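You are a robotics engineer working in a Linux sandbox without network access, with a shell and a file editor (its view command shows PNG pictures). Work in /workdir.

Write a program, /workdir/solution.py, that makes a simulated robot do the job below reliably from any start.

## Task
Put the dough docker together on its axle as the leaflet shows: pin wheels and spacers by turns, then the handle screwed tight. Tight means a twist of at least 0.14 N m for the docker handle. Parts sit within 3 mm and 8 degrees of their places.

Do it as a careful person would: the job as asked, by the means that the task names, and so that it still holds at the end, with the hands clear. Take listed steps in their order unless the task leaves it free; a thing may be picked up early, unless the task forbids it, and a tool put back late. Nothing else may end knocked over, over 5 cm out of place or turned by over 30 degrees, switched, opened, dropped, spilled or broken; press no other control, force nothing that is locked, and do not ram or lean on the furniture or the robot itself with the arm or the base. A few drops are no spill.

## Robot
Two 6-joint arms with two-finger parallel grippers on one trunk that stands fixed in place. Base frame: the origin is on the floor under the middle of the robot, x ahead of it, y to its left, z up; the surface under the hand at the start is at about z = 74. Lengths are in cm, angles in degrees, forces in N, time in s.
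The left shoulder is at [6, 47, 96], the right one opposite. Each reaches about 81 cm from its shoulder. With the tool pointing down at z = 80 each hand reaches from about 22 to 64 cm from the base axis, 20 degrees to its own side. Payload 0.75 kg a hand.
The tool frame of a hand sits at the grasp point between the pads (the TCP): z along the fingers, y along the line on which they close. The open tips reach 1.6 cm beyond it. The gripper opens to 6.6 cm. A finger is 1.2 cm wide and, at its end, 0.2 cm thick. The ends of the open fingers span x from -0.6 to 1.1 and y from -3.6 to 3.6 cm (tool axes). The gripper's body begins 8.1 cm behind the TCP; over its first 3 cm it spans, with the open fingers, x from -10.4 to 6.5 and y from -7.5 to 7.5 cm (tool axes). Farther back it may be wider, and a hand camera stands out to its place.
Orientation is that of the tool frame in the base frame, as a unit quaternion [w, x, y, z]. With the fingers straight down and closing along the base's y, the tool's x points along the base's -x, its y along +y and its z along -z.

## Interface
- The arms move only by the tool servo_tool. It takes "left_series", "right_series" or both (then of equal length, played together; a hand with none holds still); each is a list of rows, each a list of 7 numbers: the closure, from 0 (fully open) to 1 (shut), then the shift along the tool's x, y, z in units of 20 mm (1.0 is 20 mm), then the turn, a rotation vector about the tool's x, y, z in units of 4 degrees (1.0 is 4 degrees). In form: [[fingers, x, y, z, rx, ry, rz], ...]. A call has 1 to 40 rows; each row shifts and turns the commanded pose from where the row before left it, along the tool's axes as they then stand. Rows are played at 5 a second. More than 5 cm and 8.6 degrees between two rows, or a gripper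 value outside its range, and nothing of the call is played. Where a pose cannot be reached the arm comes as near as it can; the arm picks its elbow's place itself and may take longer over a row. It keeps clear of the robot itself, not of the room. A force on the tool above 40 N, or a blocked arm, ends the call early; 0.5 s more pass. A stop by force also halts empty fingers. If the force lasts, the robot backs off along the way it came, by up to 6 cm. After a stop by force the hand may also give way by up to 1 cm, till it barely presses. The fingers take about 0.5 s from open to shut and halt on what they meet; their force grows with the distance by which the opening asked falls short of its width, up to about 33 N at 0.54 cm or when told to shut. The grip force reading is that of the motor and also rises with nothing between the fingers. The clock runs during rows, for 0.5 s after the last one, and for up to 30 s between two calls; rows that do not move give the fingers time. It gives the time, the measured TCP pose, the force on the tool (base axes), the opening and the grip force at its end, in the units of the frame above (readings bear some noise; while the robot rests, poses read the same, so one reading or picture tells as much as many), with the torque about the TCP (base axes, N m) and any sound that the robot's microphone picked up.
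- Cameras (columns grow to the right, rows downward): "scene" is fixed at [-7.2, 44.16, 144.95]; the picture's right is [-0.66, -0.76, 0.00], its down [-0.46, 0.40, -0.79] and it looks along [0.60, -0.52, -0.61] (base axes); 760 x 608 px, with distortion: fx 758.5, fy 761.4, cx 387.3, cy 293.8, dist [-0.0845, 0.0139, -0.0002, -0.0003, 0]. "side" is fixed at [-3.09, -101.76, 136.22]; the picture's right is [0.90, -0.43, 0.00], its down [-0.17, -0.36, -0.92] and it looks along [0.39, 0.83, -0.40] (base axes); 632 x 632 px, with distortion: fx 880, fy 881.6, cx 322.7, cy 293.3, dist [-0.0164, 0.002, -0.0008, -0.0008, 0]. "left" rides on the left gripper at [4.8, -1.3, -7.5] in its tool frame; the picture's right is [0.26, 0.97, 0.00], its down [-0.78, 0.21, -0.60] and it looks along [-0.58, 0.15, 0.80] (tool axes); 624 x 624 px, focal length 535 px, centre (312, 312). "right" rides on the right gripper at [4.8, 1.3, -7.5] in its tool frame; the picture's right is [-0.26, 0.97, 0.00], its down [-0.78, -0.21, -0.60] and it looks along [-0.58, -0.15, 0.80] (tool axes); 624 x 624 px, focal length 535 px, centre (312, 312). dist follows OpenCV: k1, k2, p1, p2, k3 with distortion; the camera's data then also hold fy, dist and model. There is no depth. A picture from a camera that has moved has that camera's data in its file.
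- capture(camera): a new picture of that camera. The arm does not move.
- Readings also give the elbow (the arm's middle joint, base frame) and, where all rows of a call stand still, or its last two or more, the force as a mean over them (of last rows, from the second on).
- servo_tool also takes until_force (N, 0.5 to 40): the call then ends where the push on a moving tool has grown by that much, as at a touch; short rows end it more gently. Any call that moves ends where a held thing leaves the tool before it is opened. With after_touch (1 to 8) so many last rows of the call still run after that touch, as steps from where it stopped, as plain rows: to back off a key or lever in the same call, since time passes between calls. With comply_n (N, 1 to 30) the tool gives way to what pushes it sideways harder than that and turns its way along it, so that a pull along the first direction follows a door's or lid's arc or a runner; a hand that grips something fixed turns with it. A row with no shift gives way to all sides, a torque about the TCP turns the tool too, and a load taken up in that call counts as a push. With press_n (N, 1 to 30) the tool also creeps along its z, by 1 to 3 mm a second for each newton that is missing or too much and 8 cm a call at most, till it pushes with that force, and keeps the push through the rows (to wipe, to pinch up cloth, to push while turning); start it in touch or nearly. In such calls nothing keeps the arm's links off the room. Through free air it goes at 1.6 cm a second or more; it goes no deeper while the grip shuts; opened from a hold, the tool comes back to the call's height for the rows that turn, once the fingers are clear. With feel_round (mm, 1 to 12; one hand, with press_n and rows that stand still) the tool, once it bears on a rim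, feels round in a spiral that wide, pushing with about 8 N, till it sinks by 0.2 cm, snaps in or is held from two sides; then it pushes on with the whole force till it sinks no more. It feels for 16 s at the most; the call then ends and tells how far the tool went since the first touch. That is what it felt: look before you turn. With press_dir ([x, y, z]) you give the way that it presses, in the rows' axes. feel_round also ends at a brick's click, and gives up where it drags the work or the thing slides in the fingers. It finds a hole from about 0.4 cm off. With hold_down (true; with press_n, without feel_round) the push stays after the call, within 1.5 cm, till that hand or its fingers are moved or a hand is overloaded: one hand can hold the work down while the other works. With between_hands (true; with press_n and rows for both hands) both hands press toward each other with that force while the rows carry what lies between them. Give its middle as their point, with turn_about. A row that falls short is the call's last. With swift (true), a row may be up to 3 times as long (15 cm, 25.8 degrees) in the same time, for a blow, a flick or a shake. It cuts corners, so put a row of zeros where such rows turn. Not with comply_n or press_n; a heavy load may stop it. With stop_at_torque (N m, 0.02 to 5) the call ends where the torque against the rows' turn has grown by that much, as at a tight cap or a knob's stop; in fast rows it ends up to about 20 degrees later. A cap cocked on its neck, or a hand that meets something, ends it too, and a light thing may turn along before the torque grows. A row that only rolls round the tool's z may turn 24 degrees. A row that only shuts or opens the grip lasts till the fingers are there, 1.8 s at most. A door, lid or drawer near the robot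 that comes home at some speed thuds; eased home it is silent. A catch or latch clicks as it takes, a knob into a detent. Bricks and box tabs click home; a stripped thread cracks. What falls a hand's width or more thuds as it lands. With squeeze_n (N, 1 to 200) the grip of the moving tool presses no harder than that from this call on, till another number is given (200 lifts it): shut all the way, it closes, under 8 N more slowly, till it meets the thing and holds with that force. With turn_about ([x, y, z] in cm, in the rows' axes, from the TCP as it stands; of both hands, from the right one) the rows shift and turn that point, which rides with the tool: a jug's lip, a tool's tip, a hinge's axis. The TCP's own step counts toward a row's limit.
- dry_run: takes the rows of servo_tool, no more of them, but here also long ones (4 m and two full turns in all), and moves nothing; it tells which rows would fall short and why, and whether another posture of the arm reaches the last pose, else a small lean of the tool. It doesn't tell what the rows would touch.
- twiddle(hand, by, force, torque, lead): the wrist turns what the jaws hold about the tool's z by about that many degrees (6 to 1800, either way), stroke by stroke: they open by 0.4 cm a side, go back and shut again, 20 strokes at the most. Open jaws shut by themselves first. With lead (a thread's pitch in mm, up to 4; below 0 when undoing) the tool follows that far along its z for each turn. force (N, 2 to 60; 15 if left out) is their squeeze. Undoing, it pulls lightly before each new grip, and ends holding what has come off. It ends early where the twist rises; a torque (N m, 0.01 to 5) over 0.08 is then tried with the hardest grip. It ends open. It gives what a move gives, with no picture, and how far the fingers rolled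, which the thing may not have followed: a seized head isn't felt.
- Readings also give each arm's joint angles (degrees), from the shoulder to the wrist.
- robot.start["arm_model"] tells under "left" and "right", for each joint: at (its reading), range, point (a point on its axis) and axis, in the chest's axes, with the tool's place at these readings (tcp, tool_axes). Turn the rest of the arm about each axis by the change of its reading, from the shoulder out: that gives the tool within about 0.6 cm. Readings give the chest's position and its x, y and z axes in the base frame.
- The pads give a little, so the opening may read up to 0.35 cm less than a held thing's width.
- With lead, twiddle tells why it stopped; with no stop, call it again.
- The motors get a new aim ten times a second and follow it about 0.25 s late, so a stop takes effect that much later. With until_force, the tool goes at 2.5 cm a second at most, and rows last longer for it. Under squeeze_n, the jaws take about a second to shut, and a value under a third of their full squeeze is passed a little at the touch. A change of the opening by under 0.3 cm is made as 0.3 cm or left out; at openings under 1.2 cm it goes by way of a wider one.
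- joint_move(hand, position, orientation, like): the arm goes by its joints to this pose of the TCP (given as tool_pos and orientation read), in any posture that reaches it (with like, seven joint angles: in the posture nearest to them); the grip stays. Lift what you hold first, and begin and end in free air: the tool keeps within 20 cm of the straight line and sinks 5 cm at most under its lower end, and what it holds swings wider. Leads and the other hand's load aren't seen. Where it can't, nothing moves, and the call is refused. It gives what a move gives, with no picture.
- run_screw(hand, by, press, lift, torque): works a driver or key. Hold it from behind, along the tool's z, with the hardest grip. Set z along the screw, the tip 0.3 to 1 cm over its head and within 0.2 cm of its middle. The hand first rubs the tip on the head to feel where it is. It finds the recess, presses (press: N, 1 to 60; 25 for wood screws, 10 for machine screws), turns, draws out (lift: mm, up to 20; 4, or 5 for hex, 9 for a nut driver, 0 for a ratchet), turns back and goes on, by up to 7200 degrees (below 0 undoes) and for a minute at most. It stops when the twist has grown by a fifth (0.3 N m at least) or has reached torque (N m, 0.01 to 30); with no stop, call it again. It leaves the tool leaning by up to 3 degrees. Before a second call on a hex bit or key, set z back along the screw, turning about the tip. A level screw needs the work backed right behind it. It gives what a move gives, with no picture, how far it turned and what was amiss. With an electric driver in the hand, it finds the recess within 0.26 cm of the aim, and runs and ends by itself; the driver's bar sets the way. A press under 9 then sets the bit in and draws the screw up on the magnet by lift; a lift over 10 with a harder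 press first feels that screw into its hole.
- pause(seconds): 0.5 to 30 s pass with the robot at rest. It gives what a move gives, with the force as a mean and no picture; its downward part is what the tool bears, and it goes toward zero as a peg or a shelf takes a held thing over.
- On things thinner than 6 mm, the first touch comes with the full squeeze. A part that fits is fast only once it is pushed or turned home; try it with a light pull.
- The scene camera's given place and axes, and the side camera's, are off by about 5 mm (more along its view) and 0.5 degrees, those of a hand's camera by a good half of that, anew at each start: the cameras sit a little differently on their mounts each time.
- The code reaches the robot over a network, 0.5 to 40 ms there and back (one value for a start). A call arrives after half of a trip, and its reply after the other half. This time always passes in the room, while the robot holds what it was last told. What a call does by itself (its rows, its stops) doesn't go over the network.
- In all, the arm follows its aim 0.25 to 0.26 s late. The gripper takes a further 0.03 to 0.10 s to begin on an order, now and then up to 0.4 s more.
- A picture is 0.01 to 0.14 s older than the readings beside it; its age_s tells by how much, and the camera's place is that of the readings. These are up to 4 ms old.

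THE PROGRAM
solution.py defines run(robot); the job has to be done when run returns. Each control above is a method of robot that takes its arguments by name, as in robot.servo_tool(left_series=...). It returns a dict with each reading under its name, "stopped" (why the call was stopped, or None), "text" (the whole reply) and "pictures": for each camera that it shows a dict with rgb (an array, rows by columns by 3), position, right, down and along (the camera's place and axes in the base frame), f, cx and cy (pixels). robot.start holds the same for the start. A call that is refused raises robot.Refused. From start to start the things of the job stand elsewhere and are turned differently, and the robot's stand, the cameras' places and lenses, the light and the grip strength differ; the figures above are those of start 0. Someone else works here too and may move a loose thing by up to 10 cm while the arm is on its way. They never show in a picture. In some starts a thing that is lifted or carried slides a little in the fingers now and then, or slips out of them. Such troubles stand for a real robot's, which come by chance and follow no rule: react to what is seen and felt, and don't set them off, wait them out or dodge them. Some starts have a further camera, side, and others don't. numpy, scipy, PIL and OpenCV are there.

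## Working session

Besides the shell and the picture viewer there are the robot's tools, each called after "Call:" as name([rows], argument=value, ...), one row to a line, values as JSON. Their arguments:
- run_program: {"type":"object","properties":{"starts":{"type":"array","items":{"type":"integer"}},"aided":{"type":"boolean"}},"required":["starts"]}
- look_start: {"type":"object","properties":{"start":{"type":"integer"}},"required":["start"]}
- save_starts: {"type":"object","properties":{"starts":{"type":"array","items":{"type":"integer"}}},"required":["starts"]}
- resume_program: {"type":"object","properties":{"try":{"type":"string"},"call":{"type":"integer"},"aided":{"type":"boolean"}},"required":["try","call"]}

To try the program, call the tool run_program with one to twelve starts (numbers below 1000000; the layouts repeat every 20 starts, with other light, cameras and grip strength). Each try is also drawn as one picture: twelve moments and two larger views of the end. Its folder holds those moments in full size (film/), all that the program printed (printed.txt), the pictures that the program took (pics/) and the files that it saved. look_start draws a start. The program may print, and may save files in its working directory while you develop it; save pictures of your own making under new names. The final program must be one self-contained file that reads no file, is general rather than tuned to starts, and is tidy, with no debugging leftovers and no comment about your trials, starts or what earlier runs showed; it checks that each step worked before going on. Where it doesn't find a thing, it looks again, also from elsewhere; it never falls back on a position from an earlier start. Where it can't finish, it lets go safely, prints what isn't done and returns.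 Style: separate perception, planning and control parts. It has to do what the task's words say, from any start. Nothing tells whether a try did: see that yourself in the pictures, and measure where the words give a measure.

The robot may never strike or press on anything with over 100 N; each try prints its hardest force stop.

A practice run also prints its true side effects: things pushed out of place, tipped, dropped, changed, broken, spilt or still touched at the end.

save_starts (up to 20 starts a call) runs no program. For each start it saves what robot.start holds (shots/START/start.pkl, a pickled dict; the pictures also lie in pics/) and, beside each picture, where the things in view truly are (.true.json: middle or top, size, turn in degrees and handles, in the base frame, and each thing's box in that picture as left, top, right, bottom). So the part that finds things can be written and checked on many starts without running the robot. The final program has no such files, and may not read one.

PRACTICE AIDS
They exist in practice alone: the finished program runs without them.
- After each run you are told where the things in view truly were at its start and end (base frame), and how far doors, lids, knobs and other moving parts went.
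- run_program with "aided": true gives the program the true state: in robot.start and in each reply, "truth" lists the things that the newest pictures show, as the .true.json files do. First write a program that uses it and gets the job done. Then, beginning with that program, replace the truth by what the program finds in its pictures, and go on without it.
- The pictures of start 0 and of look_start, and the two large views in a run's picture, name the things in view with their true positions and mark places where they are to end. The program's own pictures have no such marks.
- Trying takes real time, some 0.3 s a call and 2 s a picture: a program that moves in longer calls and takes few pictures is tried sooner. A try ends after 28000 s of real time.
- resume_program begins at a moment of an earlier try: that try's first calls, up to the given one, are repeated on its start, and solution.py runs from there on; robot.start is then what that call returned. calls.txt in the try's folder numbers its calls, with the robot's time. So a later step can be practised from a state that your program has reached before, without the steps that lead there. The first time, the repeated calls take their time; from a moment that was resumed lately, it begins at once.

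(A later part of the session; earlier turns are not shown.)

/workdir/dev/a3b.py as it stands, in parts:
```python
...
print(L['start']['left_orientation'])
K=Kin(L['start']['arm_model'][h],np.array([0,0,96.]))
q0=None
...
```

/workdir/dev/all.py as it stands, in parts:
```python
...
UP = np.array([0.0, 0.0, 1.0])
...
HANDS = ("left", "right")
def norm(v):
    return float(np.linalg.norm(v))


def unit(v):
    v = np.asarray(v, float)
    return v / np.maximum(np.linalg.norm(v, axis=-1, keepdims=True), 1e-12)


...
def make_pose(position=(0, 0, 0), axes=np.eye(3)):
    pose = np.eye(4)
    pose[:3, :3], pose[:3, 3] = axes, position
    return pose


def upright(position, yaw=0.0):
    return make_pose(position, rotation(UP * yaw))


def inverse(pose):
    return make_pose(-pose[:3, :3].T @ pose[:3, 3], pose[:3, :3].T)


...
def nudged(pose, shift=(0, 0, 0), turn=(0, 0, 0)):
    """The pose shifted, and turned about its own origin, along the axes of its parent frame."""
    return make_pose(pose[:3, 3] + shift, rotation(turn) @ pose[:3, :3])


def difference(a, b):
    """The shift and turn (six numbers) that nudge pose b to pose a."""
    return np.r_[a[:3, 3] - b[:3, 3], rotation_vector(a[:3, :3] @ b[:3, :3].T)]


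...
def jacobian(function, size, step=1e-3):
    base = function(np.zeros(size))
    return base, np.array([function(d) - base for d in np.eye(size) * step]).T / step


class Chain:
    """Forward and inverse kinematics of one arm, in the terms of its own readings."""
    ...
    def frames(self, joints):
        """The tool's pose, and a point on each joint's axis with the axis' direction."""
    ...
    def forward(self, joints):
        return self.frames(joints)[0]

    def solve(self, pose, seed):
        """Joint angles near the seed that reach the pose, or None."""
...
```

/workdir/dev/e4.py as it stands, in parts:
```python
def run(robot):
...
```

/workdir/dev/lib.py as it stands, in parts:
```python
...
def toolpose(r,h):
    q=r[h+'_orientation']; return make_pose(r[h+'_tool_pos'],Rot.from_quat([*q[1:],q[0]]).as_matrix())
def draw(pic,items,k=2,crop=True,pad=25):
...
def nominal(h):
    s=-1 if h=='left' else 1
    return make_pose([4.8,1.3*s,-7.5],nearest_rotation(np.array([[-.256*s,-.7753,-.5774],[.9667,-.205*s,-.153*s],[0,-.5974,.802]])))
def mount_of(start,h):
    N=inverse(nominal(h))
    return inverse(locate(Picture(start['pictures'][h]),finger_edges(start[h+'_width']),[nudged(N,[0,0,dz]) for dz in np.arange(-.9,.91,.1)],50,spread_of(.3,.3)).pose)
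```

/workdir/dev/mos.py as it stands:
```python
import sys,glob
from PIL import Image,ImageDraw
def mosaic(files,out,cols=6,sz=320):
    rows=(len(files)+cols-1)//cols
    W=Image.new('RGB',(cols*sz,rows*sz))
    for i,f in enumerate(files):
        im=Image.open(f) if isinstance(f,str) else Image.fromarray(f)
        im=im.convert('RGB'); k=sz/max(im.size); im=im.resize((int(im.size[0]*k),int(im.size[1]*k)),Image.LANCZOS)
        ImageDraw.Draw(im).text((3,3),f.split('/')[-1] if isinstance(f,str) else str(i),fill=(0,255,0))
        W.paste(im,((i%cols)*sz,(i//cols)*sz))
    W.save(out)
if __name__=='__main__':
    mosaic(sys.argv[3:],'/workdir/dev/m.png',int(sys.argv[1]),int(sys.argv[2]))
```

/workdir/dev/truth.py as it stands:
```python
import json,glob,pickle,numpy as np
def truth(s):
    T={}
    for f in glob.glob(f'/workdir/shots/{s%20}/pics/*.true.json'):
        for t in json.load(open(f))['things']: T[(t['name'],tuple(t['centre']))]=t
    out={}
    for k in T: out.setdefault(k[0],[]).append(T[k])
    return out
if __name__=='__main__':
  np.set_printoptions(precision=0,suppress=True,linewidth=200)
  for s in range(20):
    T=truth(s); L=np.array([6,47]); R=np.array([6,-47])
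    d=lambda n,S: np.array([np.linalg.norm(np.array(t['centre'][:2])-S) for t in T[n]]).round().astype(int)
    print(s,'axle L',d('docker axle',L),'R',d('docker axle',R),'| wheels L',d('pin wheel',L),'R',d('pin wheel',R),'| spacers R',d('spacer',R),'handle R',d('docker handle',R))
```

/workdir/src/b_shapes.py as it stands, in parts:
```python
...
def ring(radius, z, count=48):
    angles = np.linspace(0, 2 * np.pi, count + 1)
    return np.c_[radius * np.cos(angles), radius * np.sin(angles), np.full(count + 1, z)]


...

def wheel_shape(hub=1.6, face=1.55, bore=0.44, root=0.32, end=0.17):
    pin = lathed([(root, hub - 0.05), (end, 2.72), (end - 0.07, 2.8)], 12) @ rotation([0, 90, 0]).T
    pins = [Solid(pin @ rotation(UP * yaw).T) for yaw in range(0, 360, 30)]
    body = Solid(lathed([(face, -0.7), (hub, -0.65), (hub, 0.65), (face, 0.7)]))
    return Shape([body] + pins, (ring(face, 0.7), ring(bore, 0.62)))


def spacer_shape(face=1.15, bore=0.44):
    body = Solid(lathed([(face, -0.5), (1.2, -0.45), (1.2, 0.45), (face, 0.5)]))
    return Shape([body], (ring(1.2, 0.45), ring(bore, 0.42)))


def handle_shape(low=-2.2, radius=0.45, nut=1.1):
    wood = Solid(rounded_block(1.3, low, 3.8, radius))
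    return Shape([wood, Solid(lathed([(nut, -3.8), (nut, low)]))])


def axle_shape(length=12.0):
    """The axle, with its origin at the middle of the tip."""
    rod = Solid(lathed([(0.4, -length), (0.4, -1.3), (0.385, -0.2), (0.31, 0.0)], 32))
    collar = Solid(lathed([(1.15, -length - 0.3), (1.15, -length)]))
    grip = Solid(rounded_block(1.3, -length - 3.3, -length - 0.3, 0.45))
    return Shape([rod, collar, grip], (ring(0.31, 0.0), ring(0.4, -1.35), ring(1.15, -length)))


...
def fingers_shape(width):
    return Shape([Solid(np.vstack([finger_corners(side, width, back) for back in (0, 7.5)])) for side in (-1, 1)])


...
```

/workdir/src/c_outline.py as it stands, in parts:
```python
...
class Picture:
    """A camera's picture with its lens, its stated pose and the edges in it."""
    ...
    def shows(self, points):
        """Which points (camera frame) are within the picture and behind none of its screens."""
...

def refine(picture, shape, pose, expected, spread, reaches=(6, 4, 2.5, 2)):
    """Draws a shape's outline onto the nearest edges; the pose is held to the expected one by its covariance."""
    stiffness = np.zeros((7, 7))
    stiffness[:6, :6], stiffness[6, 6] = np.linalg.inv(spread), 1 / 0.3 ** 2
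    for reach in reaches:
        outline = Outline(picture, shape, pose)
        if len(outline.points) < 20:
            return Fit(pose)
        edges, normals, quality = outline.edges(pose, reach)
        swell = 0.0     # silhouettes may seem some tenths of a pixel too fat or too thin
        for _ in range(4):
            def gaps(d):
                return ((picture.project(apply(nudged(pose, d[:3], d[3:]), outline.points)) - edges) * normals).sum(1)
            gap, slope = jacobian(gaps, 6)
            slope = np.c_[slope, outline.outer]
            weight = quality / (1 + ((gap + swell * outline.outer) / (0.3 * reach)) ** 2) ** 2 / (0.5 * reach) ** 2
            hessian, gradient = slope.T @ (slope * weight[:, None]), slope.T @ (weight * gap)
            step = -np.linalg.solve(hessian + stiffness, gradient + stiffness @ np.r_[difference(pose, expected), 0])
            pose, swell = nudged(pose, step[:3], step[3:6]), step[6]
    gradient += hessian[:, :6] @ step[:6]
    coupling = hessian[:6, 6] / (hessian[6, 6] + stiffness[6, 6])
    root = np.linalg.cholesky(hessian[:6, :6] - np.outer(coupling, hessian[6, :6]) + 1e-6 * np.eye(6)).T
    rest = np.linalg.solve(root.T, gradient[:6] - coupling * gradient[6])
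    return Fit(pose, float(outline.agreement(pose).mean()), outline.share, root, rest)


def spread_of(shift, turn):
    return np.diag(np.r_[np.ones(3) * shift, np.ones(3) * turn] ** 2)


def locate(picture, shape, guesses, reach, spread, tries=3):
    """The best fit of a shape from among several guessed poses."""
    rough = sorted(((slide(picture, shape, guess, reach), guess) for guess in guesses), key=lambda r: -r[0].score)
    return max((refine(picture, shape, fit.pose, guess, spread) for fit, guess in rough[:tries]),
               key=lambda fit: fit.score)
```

View /workdir/dev/m.png

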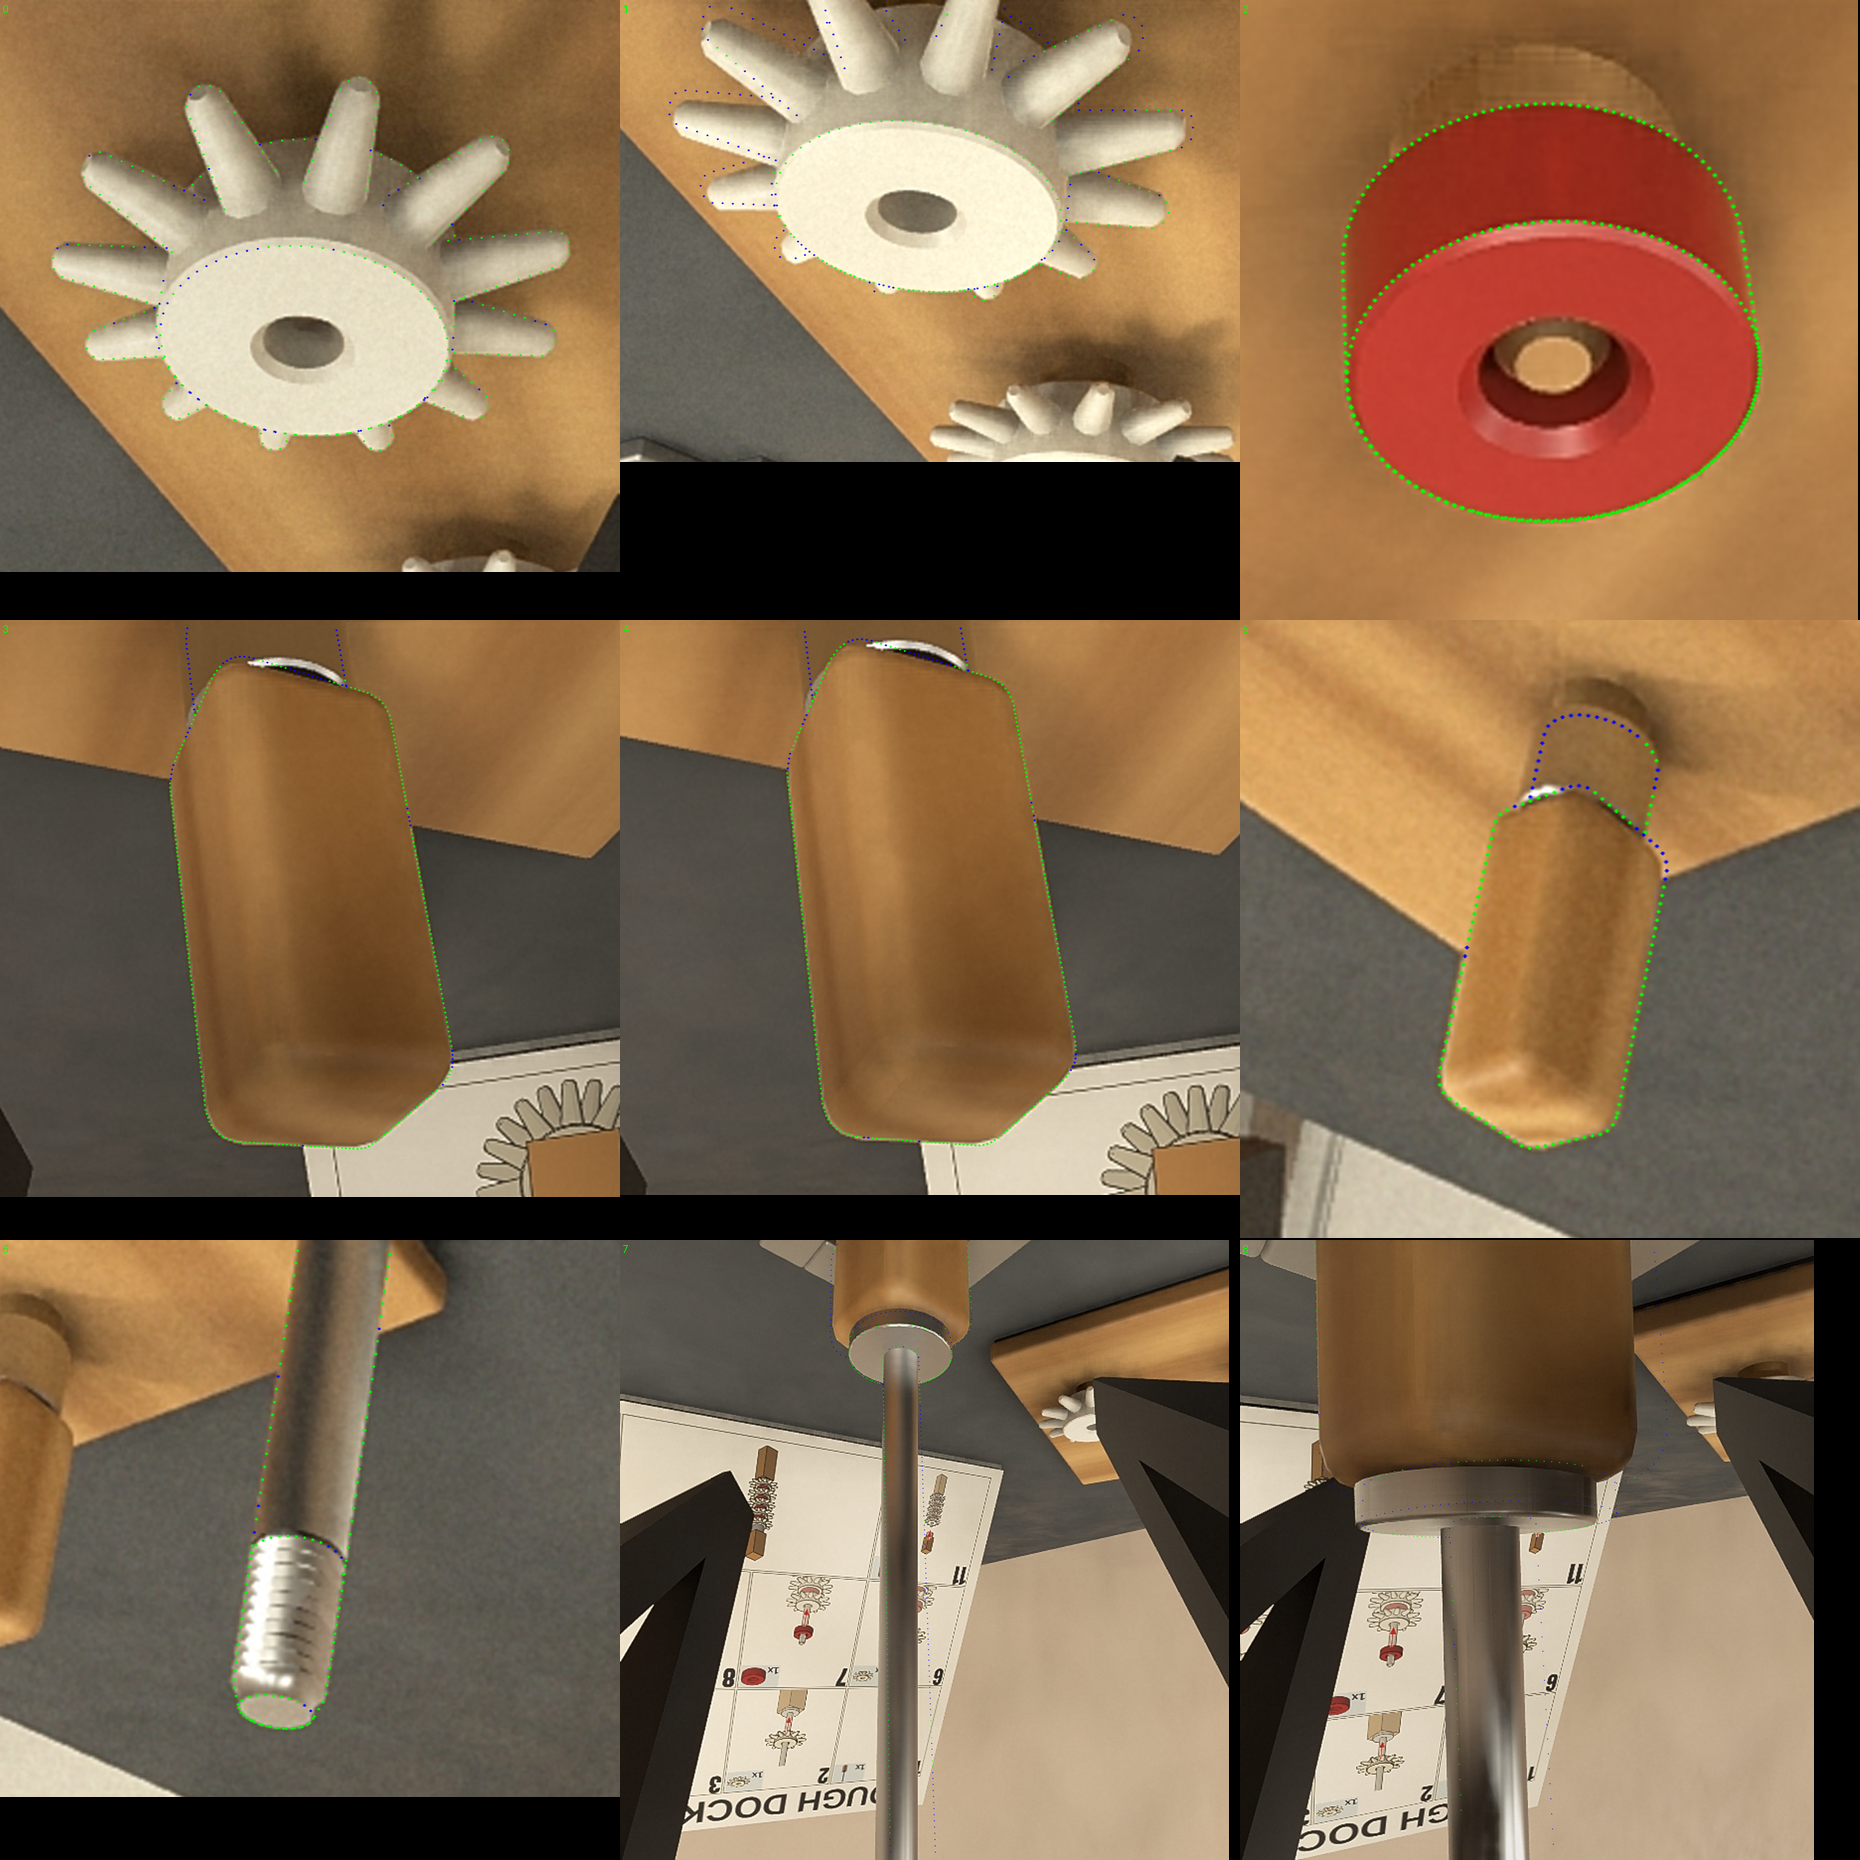

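```bash
cd /workdir; python3 - <<'E'
s=open('src/b_shapes.py').read()
s=s.replace("bore=0.44, root=0.32, end=0.17","bore=0.54, root=0.35, end=0.18").replace("(ring(face, 0.7), ring(bore, 0.62))","(ring(hub, 0.65), ring(bore, 0.7))").replace("face=1.15, bore=0.44","face=1.15, bore=0.56").replace("ring(bore, 0.42)","ring(bore, 0.5)").replace("nut=1.1","nut=1.2")
s=s.replace("(1.15, -length - 0.3), (1.15, -length)","(1.2, -length - 0.4), (1.2, -length)").replace("-length - 0.3, 0.45","-length - 0.4, 0.45").replace("ring(1.15, -length)","ring(1.2, -length)").replace("length=12.0","length=12.2")
open('src/b_shapes.py','w').write(s)
s=open('src/c_outline.py').read()
s=s.replace("reaches=(6, 4, 2.5, 2)","reaches=(9, 6, 4, 2.5, 2)")
open('src/c_outline.py','w').write(s)
E
cd dev; cat > g2.py <<'E'
from lib import *
SH={'wheel':wheel_shape(),'spacer':spacer_shape(),'handle':handle_shape(),'axle':axle_shape()}
NM={'wheel':'pin wheel','spacer':'spacer','handle':'docker handle','axle':'docker axle'}
OBS={}
for run,s in(('003_start1',1),('003_start3',3),('005_start3',3)):
  L=pickle.load(open(f'/workdir/runs/{run}/log.pkl','rb')); T=truth(s); M={h:mount_of(L['start'],h) for h in HANDS}
  for i,e in enumerate(L['log']):
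    h=e['cam']
    if h not in HANDS or (run[2]=='5' and i>27): continue
    pic=Picture(e['reply']['pictures'][h]); C=inverse(pic.stated@inverse(nominal(h))@M[h]); pic.screens=[(fingers_shape(e['last'][h+'_width']),inverse(M[h]))]
    for kind in SH:
      for t in T[NM[kind]]:
        W=upright([*t['centre'][:2],95 if kind=='axle' else t['centre'][2]],t['yaw']); G=C@W
        if not pic.shows(G[None,:3,3])[0] or G[2,3]>38: continue
        fit=locate(pic,SH[kind],[nudged(G,G[:3,3]*k/G[2,3])@upright([0,0,0],y) for k in np.arange(-1,1.1,.5) for y in(-3,0,3)],40,spread_of(1,3),2)
        if fit.score>.6 and fit.share>.3: OBS.setdefault((s,h),dict(start={k:v for k,v in L['start'].items() if k!='pictures'},M=M[h],o=[]))['o'].append(dict(pic=(run,i),kind=kind,W=W,fit=vars(fit),stated=pic.stated,tool=toolpose(e['last'],h),q=e['last'][h+'_joint angles']))
pickle.dump(OBS,open('obs.pkl','wb'))
E
time python3 g2.py
cat > g3.py <<'E'
from lib import *
from scipy.optimize import least_squares
OBS=pickle.load(open('obs.pkl','rb'))
for (s,h),D in OBS.items():
  ch=Chain(D['start']['arm_model'][h],make_pose([0,0,96])); O=D['o']; pics=sorted({o['pic'] for o in O}); lm=sorted({tuple(o['W'][:3,3]) for o in O})
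  for src in('tool','stated'):
   for extra in(0,1,2):
    Q={o['pic']:ch.solve(o['tool'] if src=='tool' else o['stated']@inverse(nominal(h)),np.array(o['q'])[ch.used]) for o in O}
    Q={o['pic']:Q[o['pic']] if Q[o['pic']] is not None else np.array(o['q'])[ch.used] for o in O}
    def cam(x,q):
        tool,P,A=ch.frames(q); g=np.einsum('ij,ij->i',np.cross((P[4]+tool[:3,3])/2-P,-UP),A)/50
        return nudged(make_pose(ch.shoulder),x[18:21],x[21:24])@make_pose(-ch.shoulder)@ch.forward(q+x[:6]+g*x[12:18])@nudged(D['M'],x[6:9],x[9:12])
    def res(x):
        C={p:inverse(cam(x,Q[p])) for p in pics}; X=x[24:].reshape(-1,4); out=[]
        for o in O:
            d=X[lm.index(tuple(o['W'][:3,3]))]; out.append(difference(C[o['pic']]@nudged(o['W'],d[:3],UP*d[3]),o['fit']['pose']))
        return np.array(out)
    Wt=[np.linalg.inv(np.linalg.cholesky(np.eye(6)*2+o['fit']['root']@spread_of(.03,.3)@o['fit']['root'].T)) for o in O]
    def f(x): return np.r_[np.concatenate([w@(o['fit']['root']@r+o['fit']['rest']) for w,o,r in zip(Wt,O,res(x))]),x[:6]/3,x[6:9]/.05,x[9:12]/.2,x[12:18]/(1 if extra else 1e-3),x[18:24]/(.5 if extra>1 else 1e-3),(x[24:].reshape(-1,4)/[.04,.04,.03,.5]).ravel()]
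    r=least_squares(f,np.zeros(24+4*len(lm)),loss='soft_l1',max_nfev=12); R=res(r.x)
    ray=unit([o['fit']['pose'][:3,3] for o in O]); dep=(R[:,:3]*ray).sum(1); lat=np.linalg.norm(R[:,:3]-dep[:,None]*ray,axis=1)
    print(s,h,src,extra,len(O),'cost %.0f'%r.cost,'dq',r.x[:6],'m',r.x[6:9],r.x[13:17] if extra else '',r.x[18:24] if extra>1 else '','lat %.3f %.3f'%(np.median(lat),np.percentile(lat,90)))
  print({k:(round(float(np.median([d/norm(o['fit']['pose'][:3,3])*100 for d,o in zip(dep,O) if o['kind']==k])),2),np.median([abs(d[3:]) for d,o in zip(R,O) if o['kind']==k],0)) for k in {o['kind'] for o in O}})
E
time python3 g3.py
```

```text
1 left tool 0 55 cost 811 dq [ 0.23 -0.07 -0.3   0.26 -0.42  0.09] m [ 0.06 -0.43  0.13]   lat 0.168 0.831
1 left tool 1 55 cost 826 dq [ 0.24 -0.05 -0.28  0.26 -0.4   0.08] m [ 0.07 -0.42  0.14] [-0.04 -0.16  0.    0.  ]  lat 0.177 0.858
1 left tool 2 55 cost 515 dq [ 0.07 -0.14 -0.27  0.3  -1.1   0.3 ] m [0.26 0.22 0.05] [-0.06 -0.1   0.02 -0.01] [-0.19 -0.4  -0.32 -0.06  0.01 -0.06] lat 0.053 0.736
1 left stated 0 55 cost 798 dq [ 0.2  -0.09 -0.32  0.24 -0.42  0.09] m [ 0.06 -0.4   0.09]   lat 0.189 0.841
1 left stated 1 55 cost 804 dq [ 0.2  -0.07 -0.29  0.25 -0.39  0.09] m [ 0.08 -0.38  0.11] [-0.05 -0.16  0.    0.  ]  lat 0.198 0.840
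1 left stated 2 55 cost 450 dq [ 0.1  -0.44 -0.04 -0.03 -2.81  0.54] m [-0.03 -0.27  0.12] [ 0.37  0.45  0.32 -0.23] [-0.73  0.38  0.44  0.05  0.22 -0.06] lat 0.029 0.644
{'wheel': (-0.0, array([0.14, 0.19, 0.08]))}
1 right tool 0 51 cost 378 dq [-0.26  0.01  0.25 -0.24  0.32  0.14] m [ 0.07 -0.32 -0.15]   lat 0.179 0.331
1 right tool 1 51 cost 373 dq [-0.26  0.    0.23 -0.25  0.3   0.14] m [ 0.06 -0.31 -0.16] [-0.01  0.12 -0.   -0.01]  lat 0.181 0.329
1 right tool 2 51 cost 53 dq [ 0.2   0.67 -0.54 -0.98  1.36  2.  ] m [0.04 0.04 0.01] [-0.79  0.44  0.03  0.31] [0.26 0.03 0.17 0.04 0.16 0.06] lat 0.025 0.040
1 right stated 0 51 cost 381 dq [-0.28  0.01  0.25 -0.28  0.3   0.12] m [ 0.05 -0.34 -0.15]   lat 0.199 0.321
1 right stated 1 51 cost 374 dq [-0.28 -0.    0.22 -0.28  0.29  0.12] m [ 0.04 -0.32 -0.17] [-0.01  0.12  0.   -0.01]  lat 0.188 0.312
1 right stated 2 51 cost 88 dq [-0.06  0.06  0.18 -0.67  0.75  0.92] m [ 0.02  0.31 -0.01] [-0.03  0.18  0.   -0.03] [ 0.2  -0.05  0.29 -0.1  -0.15 -0.05] lat 0.032 0.080
{'axle': (-3.56, array([0.6 , 0.24, 0.45])), 'handle': (0.38, array([0.78, 0.28, 0.21])), 'spacer': (-0.87, array([1.  , 1.12, 1.46]))}
3 left tool 0 90 cost 504 dq [ 0.5   0.06 -0.1  -0.88  0.08 -0.74] m [-0.13 -0.23 -0.  ]   lat 0.104 0.230
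3 left tool 1 90 cost 344 dq [ 0.54  0.   -0.12 -1.03  0.09 -0.87] m [-0.06 -0.16  0.03] [ 0.04 -0.04  0.   -0.  ]  lat 0.067 0.153
3 left tool 2 90 cost 133 dq [ 0.25 -0.06 -0.19 -1.35 -0.02 -1.1 ] m [0.05 0.02 0.04] [ 0.02 -0.03  0.02 -0.02] [-0.12 -0.11 -0.09 -0.08  0.06 -0.24] lat 0.024 0.048
3 left stated 0 90 cost 511 dq [ 0.56  0.   -0.07 -0.85  0.14 -0.73] m [-0.13 -0.23 -0.03]   lat 0.097 0.217
3 left stated 1 90 cost 513 dq [ 0.57 -0.01 -0.08 -0.85  0.13 -0.74] m [-0.12 -0.23 -0.03] [ 0.03 -0.03  0.   -0.  ]  lat 0.104 0.213
3 left stated 2 90 cost 97 dq [ 0.23 -0.16 -0.42 -1.37 -0.   -1.78] m [ 0.06  0.   -0.04] [0.05 0.19 0.06 0.05] [-0.31 -0.09 -0.11 -0.13  0.35 -0.13] lat 0.017 0.045
{'axle': (-0.47, array([0.99, 0.45, 0.31])), 'wheel': (-0.2, array([0.21, 0.16, 0.08])), 'handle': (-1.29, array([0.33, 1.1 , 0.49])), 'spacer': (-1.58, array([1.07, 3.47, 2.02]))}
3 right tool 0 70 cost 566 dq [-0.12  0.04  0.14 -1.15  0.22 -0.24] m [-0.1   0.16 -0.15]   lat 0.185 0.378
3 right tool 1 70 cost 575 dq [-0.12  0.04  0.13 -1.15  0.21 -0.24] m [-0.11  0.16 -0.15] [ 0.    0.05  0.01 -0.  ]  lat 0.192 0.366
3 right tool 2 70 cost 90 dq [ 0.45  0.62  0.03 -2.45  0.12 -0.15] m [ 0.1  -0.01  0.02] [-0.55 -0.15  0.33  0.45] [ 0.19  0.26  0.58 -0.08  0.6   0.09] lat 0.024 0.063
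3 right stated 0 70 cost 663 dq [-0.16  0.02  0.07 -0.93  0.16 -0.09] m [-0.18  0.06 -0.13]   lat 0.221 0.438
3 right stated 1 70 cost 672 dq [-0.16  0.02  0.07 -0.92  0.16 -0.08] m [-0.18  0.06 -0.13] [ 0.01  0.02  0.01 -0.  ]  lat 0.223 0.439
3 right stated 2 70 cost 117 dq [ 0.21  0.14 -0.02 -2.46  0.32 -0.19] m [-0.02  0.   -0.16] [-0.17 -0.11  0.06  0.  ] [0.04 0.31 0.1  0.   0.45 0.19] lat 0.037 0.074
{'axle': (-2.09, array([0.94, 0.31, 0.32])), 'handle': (-0.14, array([0.66, 0.3 , 0.21])), 'spacer': (-0.5, array([0.93, 1.13, 1.6 ]))}
real	0m51.431s
user	0m54.346s
sys	0m1.142s

real	2m17.185s
user	2m29.232s
sys	0m0.218s
```

```bash
cd /workdir/dev; python3 - <<'E'
s=open('g3.py').read()
s=s.replace("r=least_squares(f,np.zeros(24+4*len(lm)),loss='soft_l1',max_nfev=12); R=res(r.x)","""x=np.zeros(24+4*len(lm))
    for it in range(3):
        r0,J=jacobian(lambda d:f(x+d),len(x),1e-4); w=np.ones(len(r0))
        for k in range(15):
            d=-np.linalg.lstsq(J*w[:,None],r0*w,rcond=None)[0]; e=(r0+J@d)[:6*len(O)].reshape(-1,6); w[:6*len(O)]=np.repeat(1/np.sqrt(1+(e**2).sum(1)/6),6)
        x=x+d
    class r: pass
    r.x=x; r.cost=3*np.log(1+(e**2).sum(1)/6).sum(); R=res(x)""")
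open('g3.py','w').write(s)
E
time python3 g3.py
```

```text
1 left tool 0 55 cost 201 dq [ 0.64 -0.4   0.44  0.24 -2.1   0.67] m [ 0.11  0.08 -0.01]   lat 0.054 0.596
1 left tool 1 55 cost 185 dq [ 0.59 -1.48  0.19  0.25 -2.34  0.54] m [0.1  0.03 0.02] [ 0.81  1.17  1.17 -2.11]  lat 0.045 0.516
1 left tool 2 55 cost 163 dq [-0.02 -1.52 -0.18 -0.29 -2.79  0.49] m [-0.    0.01  0.03] [ 0.55  1.87  1.04 -2.75] [-0.79 -0.25  0.16  0.17  0.63  0.  ] lat 0.034 0.507
1 left stated 0 55 cost 199 dq [ 0.65 -0.25  0.12  0.1  -1.79  0.77] m [ 0.12  0.12 -0.03]   lat 0.047 0.696
1 left stated 1 55 cost 178 dq [ 0.58 -2.22  0.26  0.15 -2.37  0.67] m [ 0.07  0.04 -0.01] [ 1.37  1.39  2.21 -2.54]  lat 0.042 0.514
1 left stated 2 55 cost 167 dq [ 0.12 -0.82 -0.33 -0.16 -2.45  0.72] m [ 0.01 -0.01 -0.  ] [ 0.43  1.05  0.91 -0.95] [-0.68  0.03  0.22  0.17  0.32 -0.  ] lat 0.020 0.652
{'wheel': (0.02, array([0.14, 0.24, 0.1 ]))}
1 right tool 0 51 cost 75 dq [-0.06  0.16 -0.3  -0.88  1.23  1.96] m [-0.06  0.12 -0.04]   lat 0.041 0.061
1 right tool 1 51 cost 50 dq [ 0.18  1.43 -0.73 -0.98  1.69  2.07] m [ 0.01  0.01 -0.02] [-1.3  -0.34 -1.14  0.6 ]  lat 0.024 0.044
1 right tool 2 51 cost 46 dq [ 0.33  1.65 -0.81 -0.97  1.34  2.09] m [ 0.03 -0.    0.  ] [-1.21  0.39 -0.18  0.12] [ 0.18 -0.07  0.28  0.25 -0.05  0.01] lat 0.024 0.039
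1 right stated 0 51 cost 66 dq [-0.06  0.27 -0.46 -0.89  1.4   1.91] m [-0.06  0.11 -0.05]   lat 0.031 0.058
1 right stated 1 51 cost 46 dq [ 0.17  1.35 -0.78 -0.98  1.78  2.01] m [-0.01  0.01 -0.03] [-1.17 -0.33 -0.8   0.65]  lat 0.020 0.037
1 right stated 2 51 cost 43 dq [ 0.36  1.27 -0.66 -0.95  1.52  2.04] m [ 0.02 -0.   -0.01] [-0.97  0.1   0.2   0.22] [ 0.23 -0.08  0.17  0.19 -0.03  0.01] lat 0.016 0.047
{'spacer': (-0.78, array([0.75, 1.03, 1.57])), 'handle': (0.21, array([0.65, 0.23, 0.21])), 'axle': (-1.74, array([0.64, 0.36, 0.44]))}
3 left tool 0 90 cost 97 dq [ 0.63  0.04 -0.29 -1.32  0.01 -2.17] m [ 0.03 -0.06  0.09]   lat 0.027 0.046
3 left tool 1 90 cost 92 dq [ 0.65  0.4  -0.45 -1.32  0.02 -2.18] m [ 0.03 -0.03  0.04] [-0.24  0.1   0.36 -0.55]  lat 0.022 0.045
3 left tool 2 90 cost 78 dq [ 0.35 -0.21 -0.39 -1.37  0.07 -2.41] m [ 0.03  0.   -0.03] [-0.03  0.03 -0.38 -0.13] [-0.22 -0.15 -0.11  0.1   0.38 -0.01] lat 0.018 0.039
3 left stated 0 90 cost 101 dq [ 0.71 -0.09 -0.19 -1.31  0.02 -2.08] m [ 0.03 -0.07  0.08]   lat 0.025 0.055
3 left stated 1 90 cost 97 dq [ 0.71  0.03 -0.22 -1.3   0.03 -2.08] m [ 0.03 -0.07  0.07] [-0.09 -0.01  1.03 -0.25]  lat 0.022 0.047
3 left stated 2 90 cost 76 dq [ 0.36 -0.07 -0.35 -1.38 -0.02 -2.35] m [ 0.03 -0.03 -0.01] [-0.04  0.06  0.17  0.15] [-0.31 -0.11 -0.03 -0.07  0.33 -0.01] lat 0.015 0.035
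{'spacer': (-1.64, array([1.  , 3.43, 2.06])), 'handle': (-1.36, array([0.34, 1.1 , 0.53])), 'axle': (-0.84, array([1.01, 0.45, 0.33])), 'wheel': (-0.17, array([0.19, 0.12, 0.09]))}
3 right tool 0 70 cost 96 dq [ 0.76  0.12 -0.1  -2.44  0.18 -0.13] m [ 0.01  0.06 -0.05]   lat 0.032 0.073
3 right tool 1 70 cost 89 dq [ 0.82  0.65 -0.04 -2.46  0.27 -0.12] m [ 0.05  0.01 -0.06] [-0.58 -0.38 -0.3   0.18]  lat 0.028 0.070
3 right tool 2 70 cost 77 dq [ 0.63  0.91 -0.05 -2.48  0.08 -0.13] m [ 0.06 -0.02 -0.01] [-0.59 -0.08  0.26  0.36] [0.14 0.2  0.51 0.04 0.34 0.02] lat 0.025 0.067
3 right stated 0 70 cost 86 dq [ 0.71  0.31 -0.22 -2.36  0.32 -0.21] m [-0.04  0.07 -0.06]   lat 0.019 0.061
3 right stated 1 70 cost 80 dq [ 0.77  0.83 -0.35 -2.39  0.41 -0.22] m [ 0.01  0.02 -0.07] [-0.58 -0.07 -0.39  0.13]  lat 0.016 0.068
3 right stated 2 70 cost 74 dq [ 0.52  0.76 -0.3  -2.43  0.28 -0.24] m [ 0.02  0.   -0.04] [-0.58  0.13 -0.29  0.23] [ 0.08  0.22  0.38 -0.06  0.47  0.01] lat 0.018 0.058
{'spacer': (-0.44, array([0.95, 1.16, 1.6 ])), 'handle': (-0.05, array([0.66, 0.34, 0.19])), 'axle': (-1.52, array([1.02, 0.27, 0.22]))}
real	0m46.586s
user	0m51.293s
sys	0m0.116s
```

```bash
cd /workdir
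cd dev; cat > g4.py <<'E'
from lib import *
D=pickle.load(open('obs.pkl','rb'))[(1,'left')]; L=pickle.load(open('/workdir/runs/003_start1/log.pkl','rb')); sh=wheel_shape(); ims=[]
for o in D['o']:
    G=inverse(o['stated']@inverse(nominal('left'))@D['M'])@o['W']; d=difference(o['fit']['pose'],G)
    if o['pic'][1] in(0,2,4,16,18,20): print(o['pic'][1],round(o['fit']['score'],2),d)
for i in(0,2,16,18):
    pic=Picture(L['log'][i]['reply']['pictures']['left']); ims.append(draw(pic,[(sh,o['fit']['pose']) for o in D['o'] if o['pic'][1]==i],2))
mosaic(ims,'m.png',4,450)
E
python3 g4.py
```

```text
0 0.81 [1.6  0.26 0.54 0.2  1.34 1.68]
2 0.8 [ 3.3  -1.41  1.14  2.79  3.76  2.79]
4 0.84 [1.32 0.23 0.5  0.38 1.49 1.74]
4 0.79 [1.21 0.14 0.56 0.07 1.29 1.7 ]
4 0.75 [ 1.11  0.04  0.65 -0.    1.25  1.73]
4 0.82 [1.21 0.46 0.36 0.25 1.15 1.68]
4 0.77 [1.17 0.38 0.27 0.37 1.44 1.71]
16 0.83 [1.02 0.06 0.16 0.39 0.96 1.43]
16 0.82 [ 0.85 -0.06  0.22  0.76  1.29  1.61]
16 0.82 [ 1.02  0.39 -0.18  0.69  0.79  1.5 ]
16 0.81 [ 0.93  0.27 -0.04  1.01  0.96  1.56]
18 0.82 [ 2.12 -0.06  0.37  0.71  1.76  2.12]
18 0.77 [ 2.02 -0.25  0.45  0.61  1.74  2.19]
18 0.87 [2.08 0.36 0.06 0.19 1.77 2.48]
20 0.84 [1.55 0.28 0.17 0.42 0.67 1.3 ]
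20 0.79 [1.44 0.16 0.2  0.4  0.77 1.47]
20 0.86 [1.54 0.57 0.02 0.17 1.36 1.89]
```

View /workdir/dev/m.png

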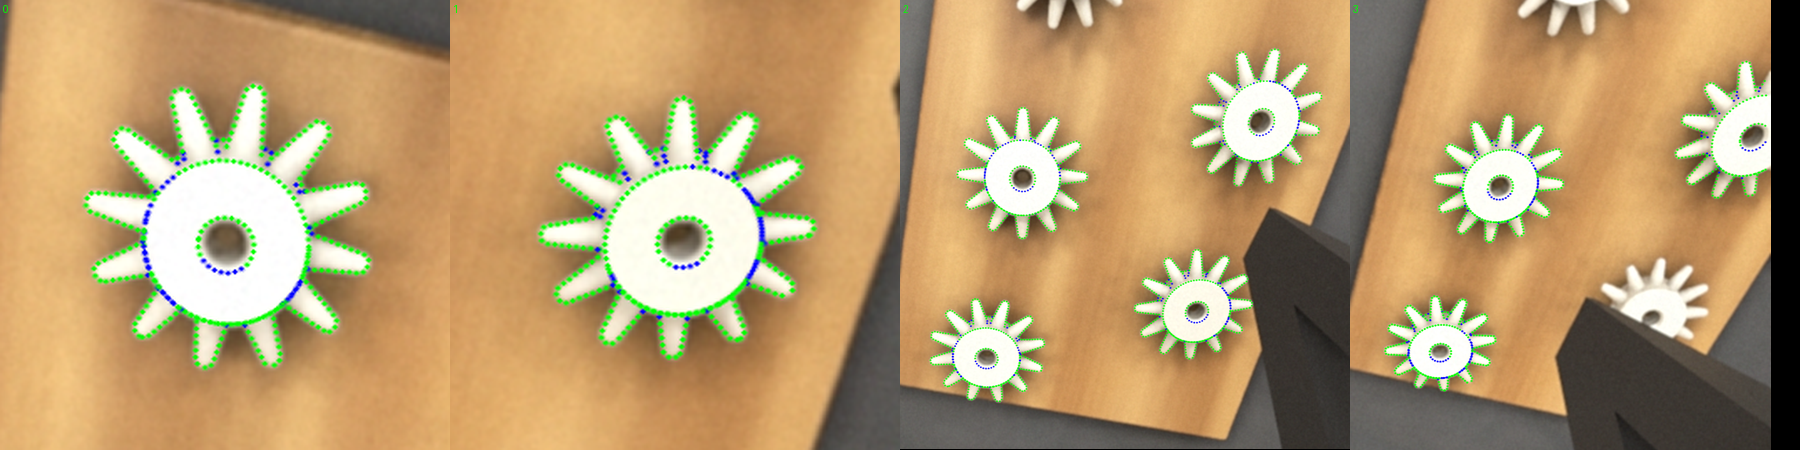

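```bash
cd /workdir && ls && wc -l src/*.py dev/*.py
```

```text
dev
pics
runs
shots
solution.py
src
start0
  140 src/a_geometry.py
  107 src/b_shapes.py
  163 src/c_outline.py
   32 dev/a2.py
   20 dev/a3.py
   10 dev/a3b.py
  410 dev/all.py
   59 dev/base.py
   14 dev/e1.py
   16 dev/e2.py
   13 dev/e3.py
   23 dev/e4.py
   22 dev/f1.py
   34 dev/f2.py
   15 dev/g1.py
   17 dev/g2.py
   30 dev/g3.py
    8 dev/g4.py
   28 dev/lib.py
   13 dev/mos.py
   19 dev/summ.py
   14 dev/truth.py
   19 dev/vis.py
   10 dev/z.py
 1236 total
```

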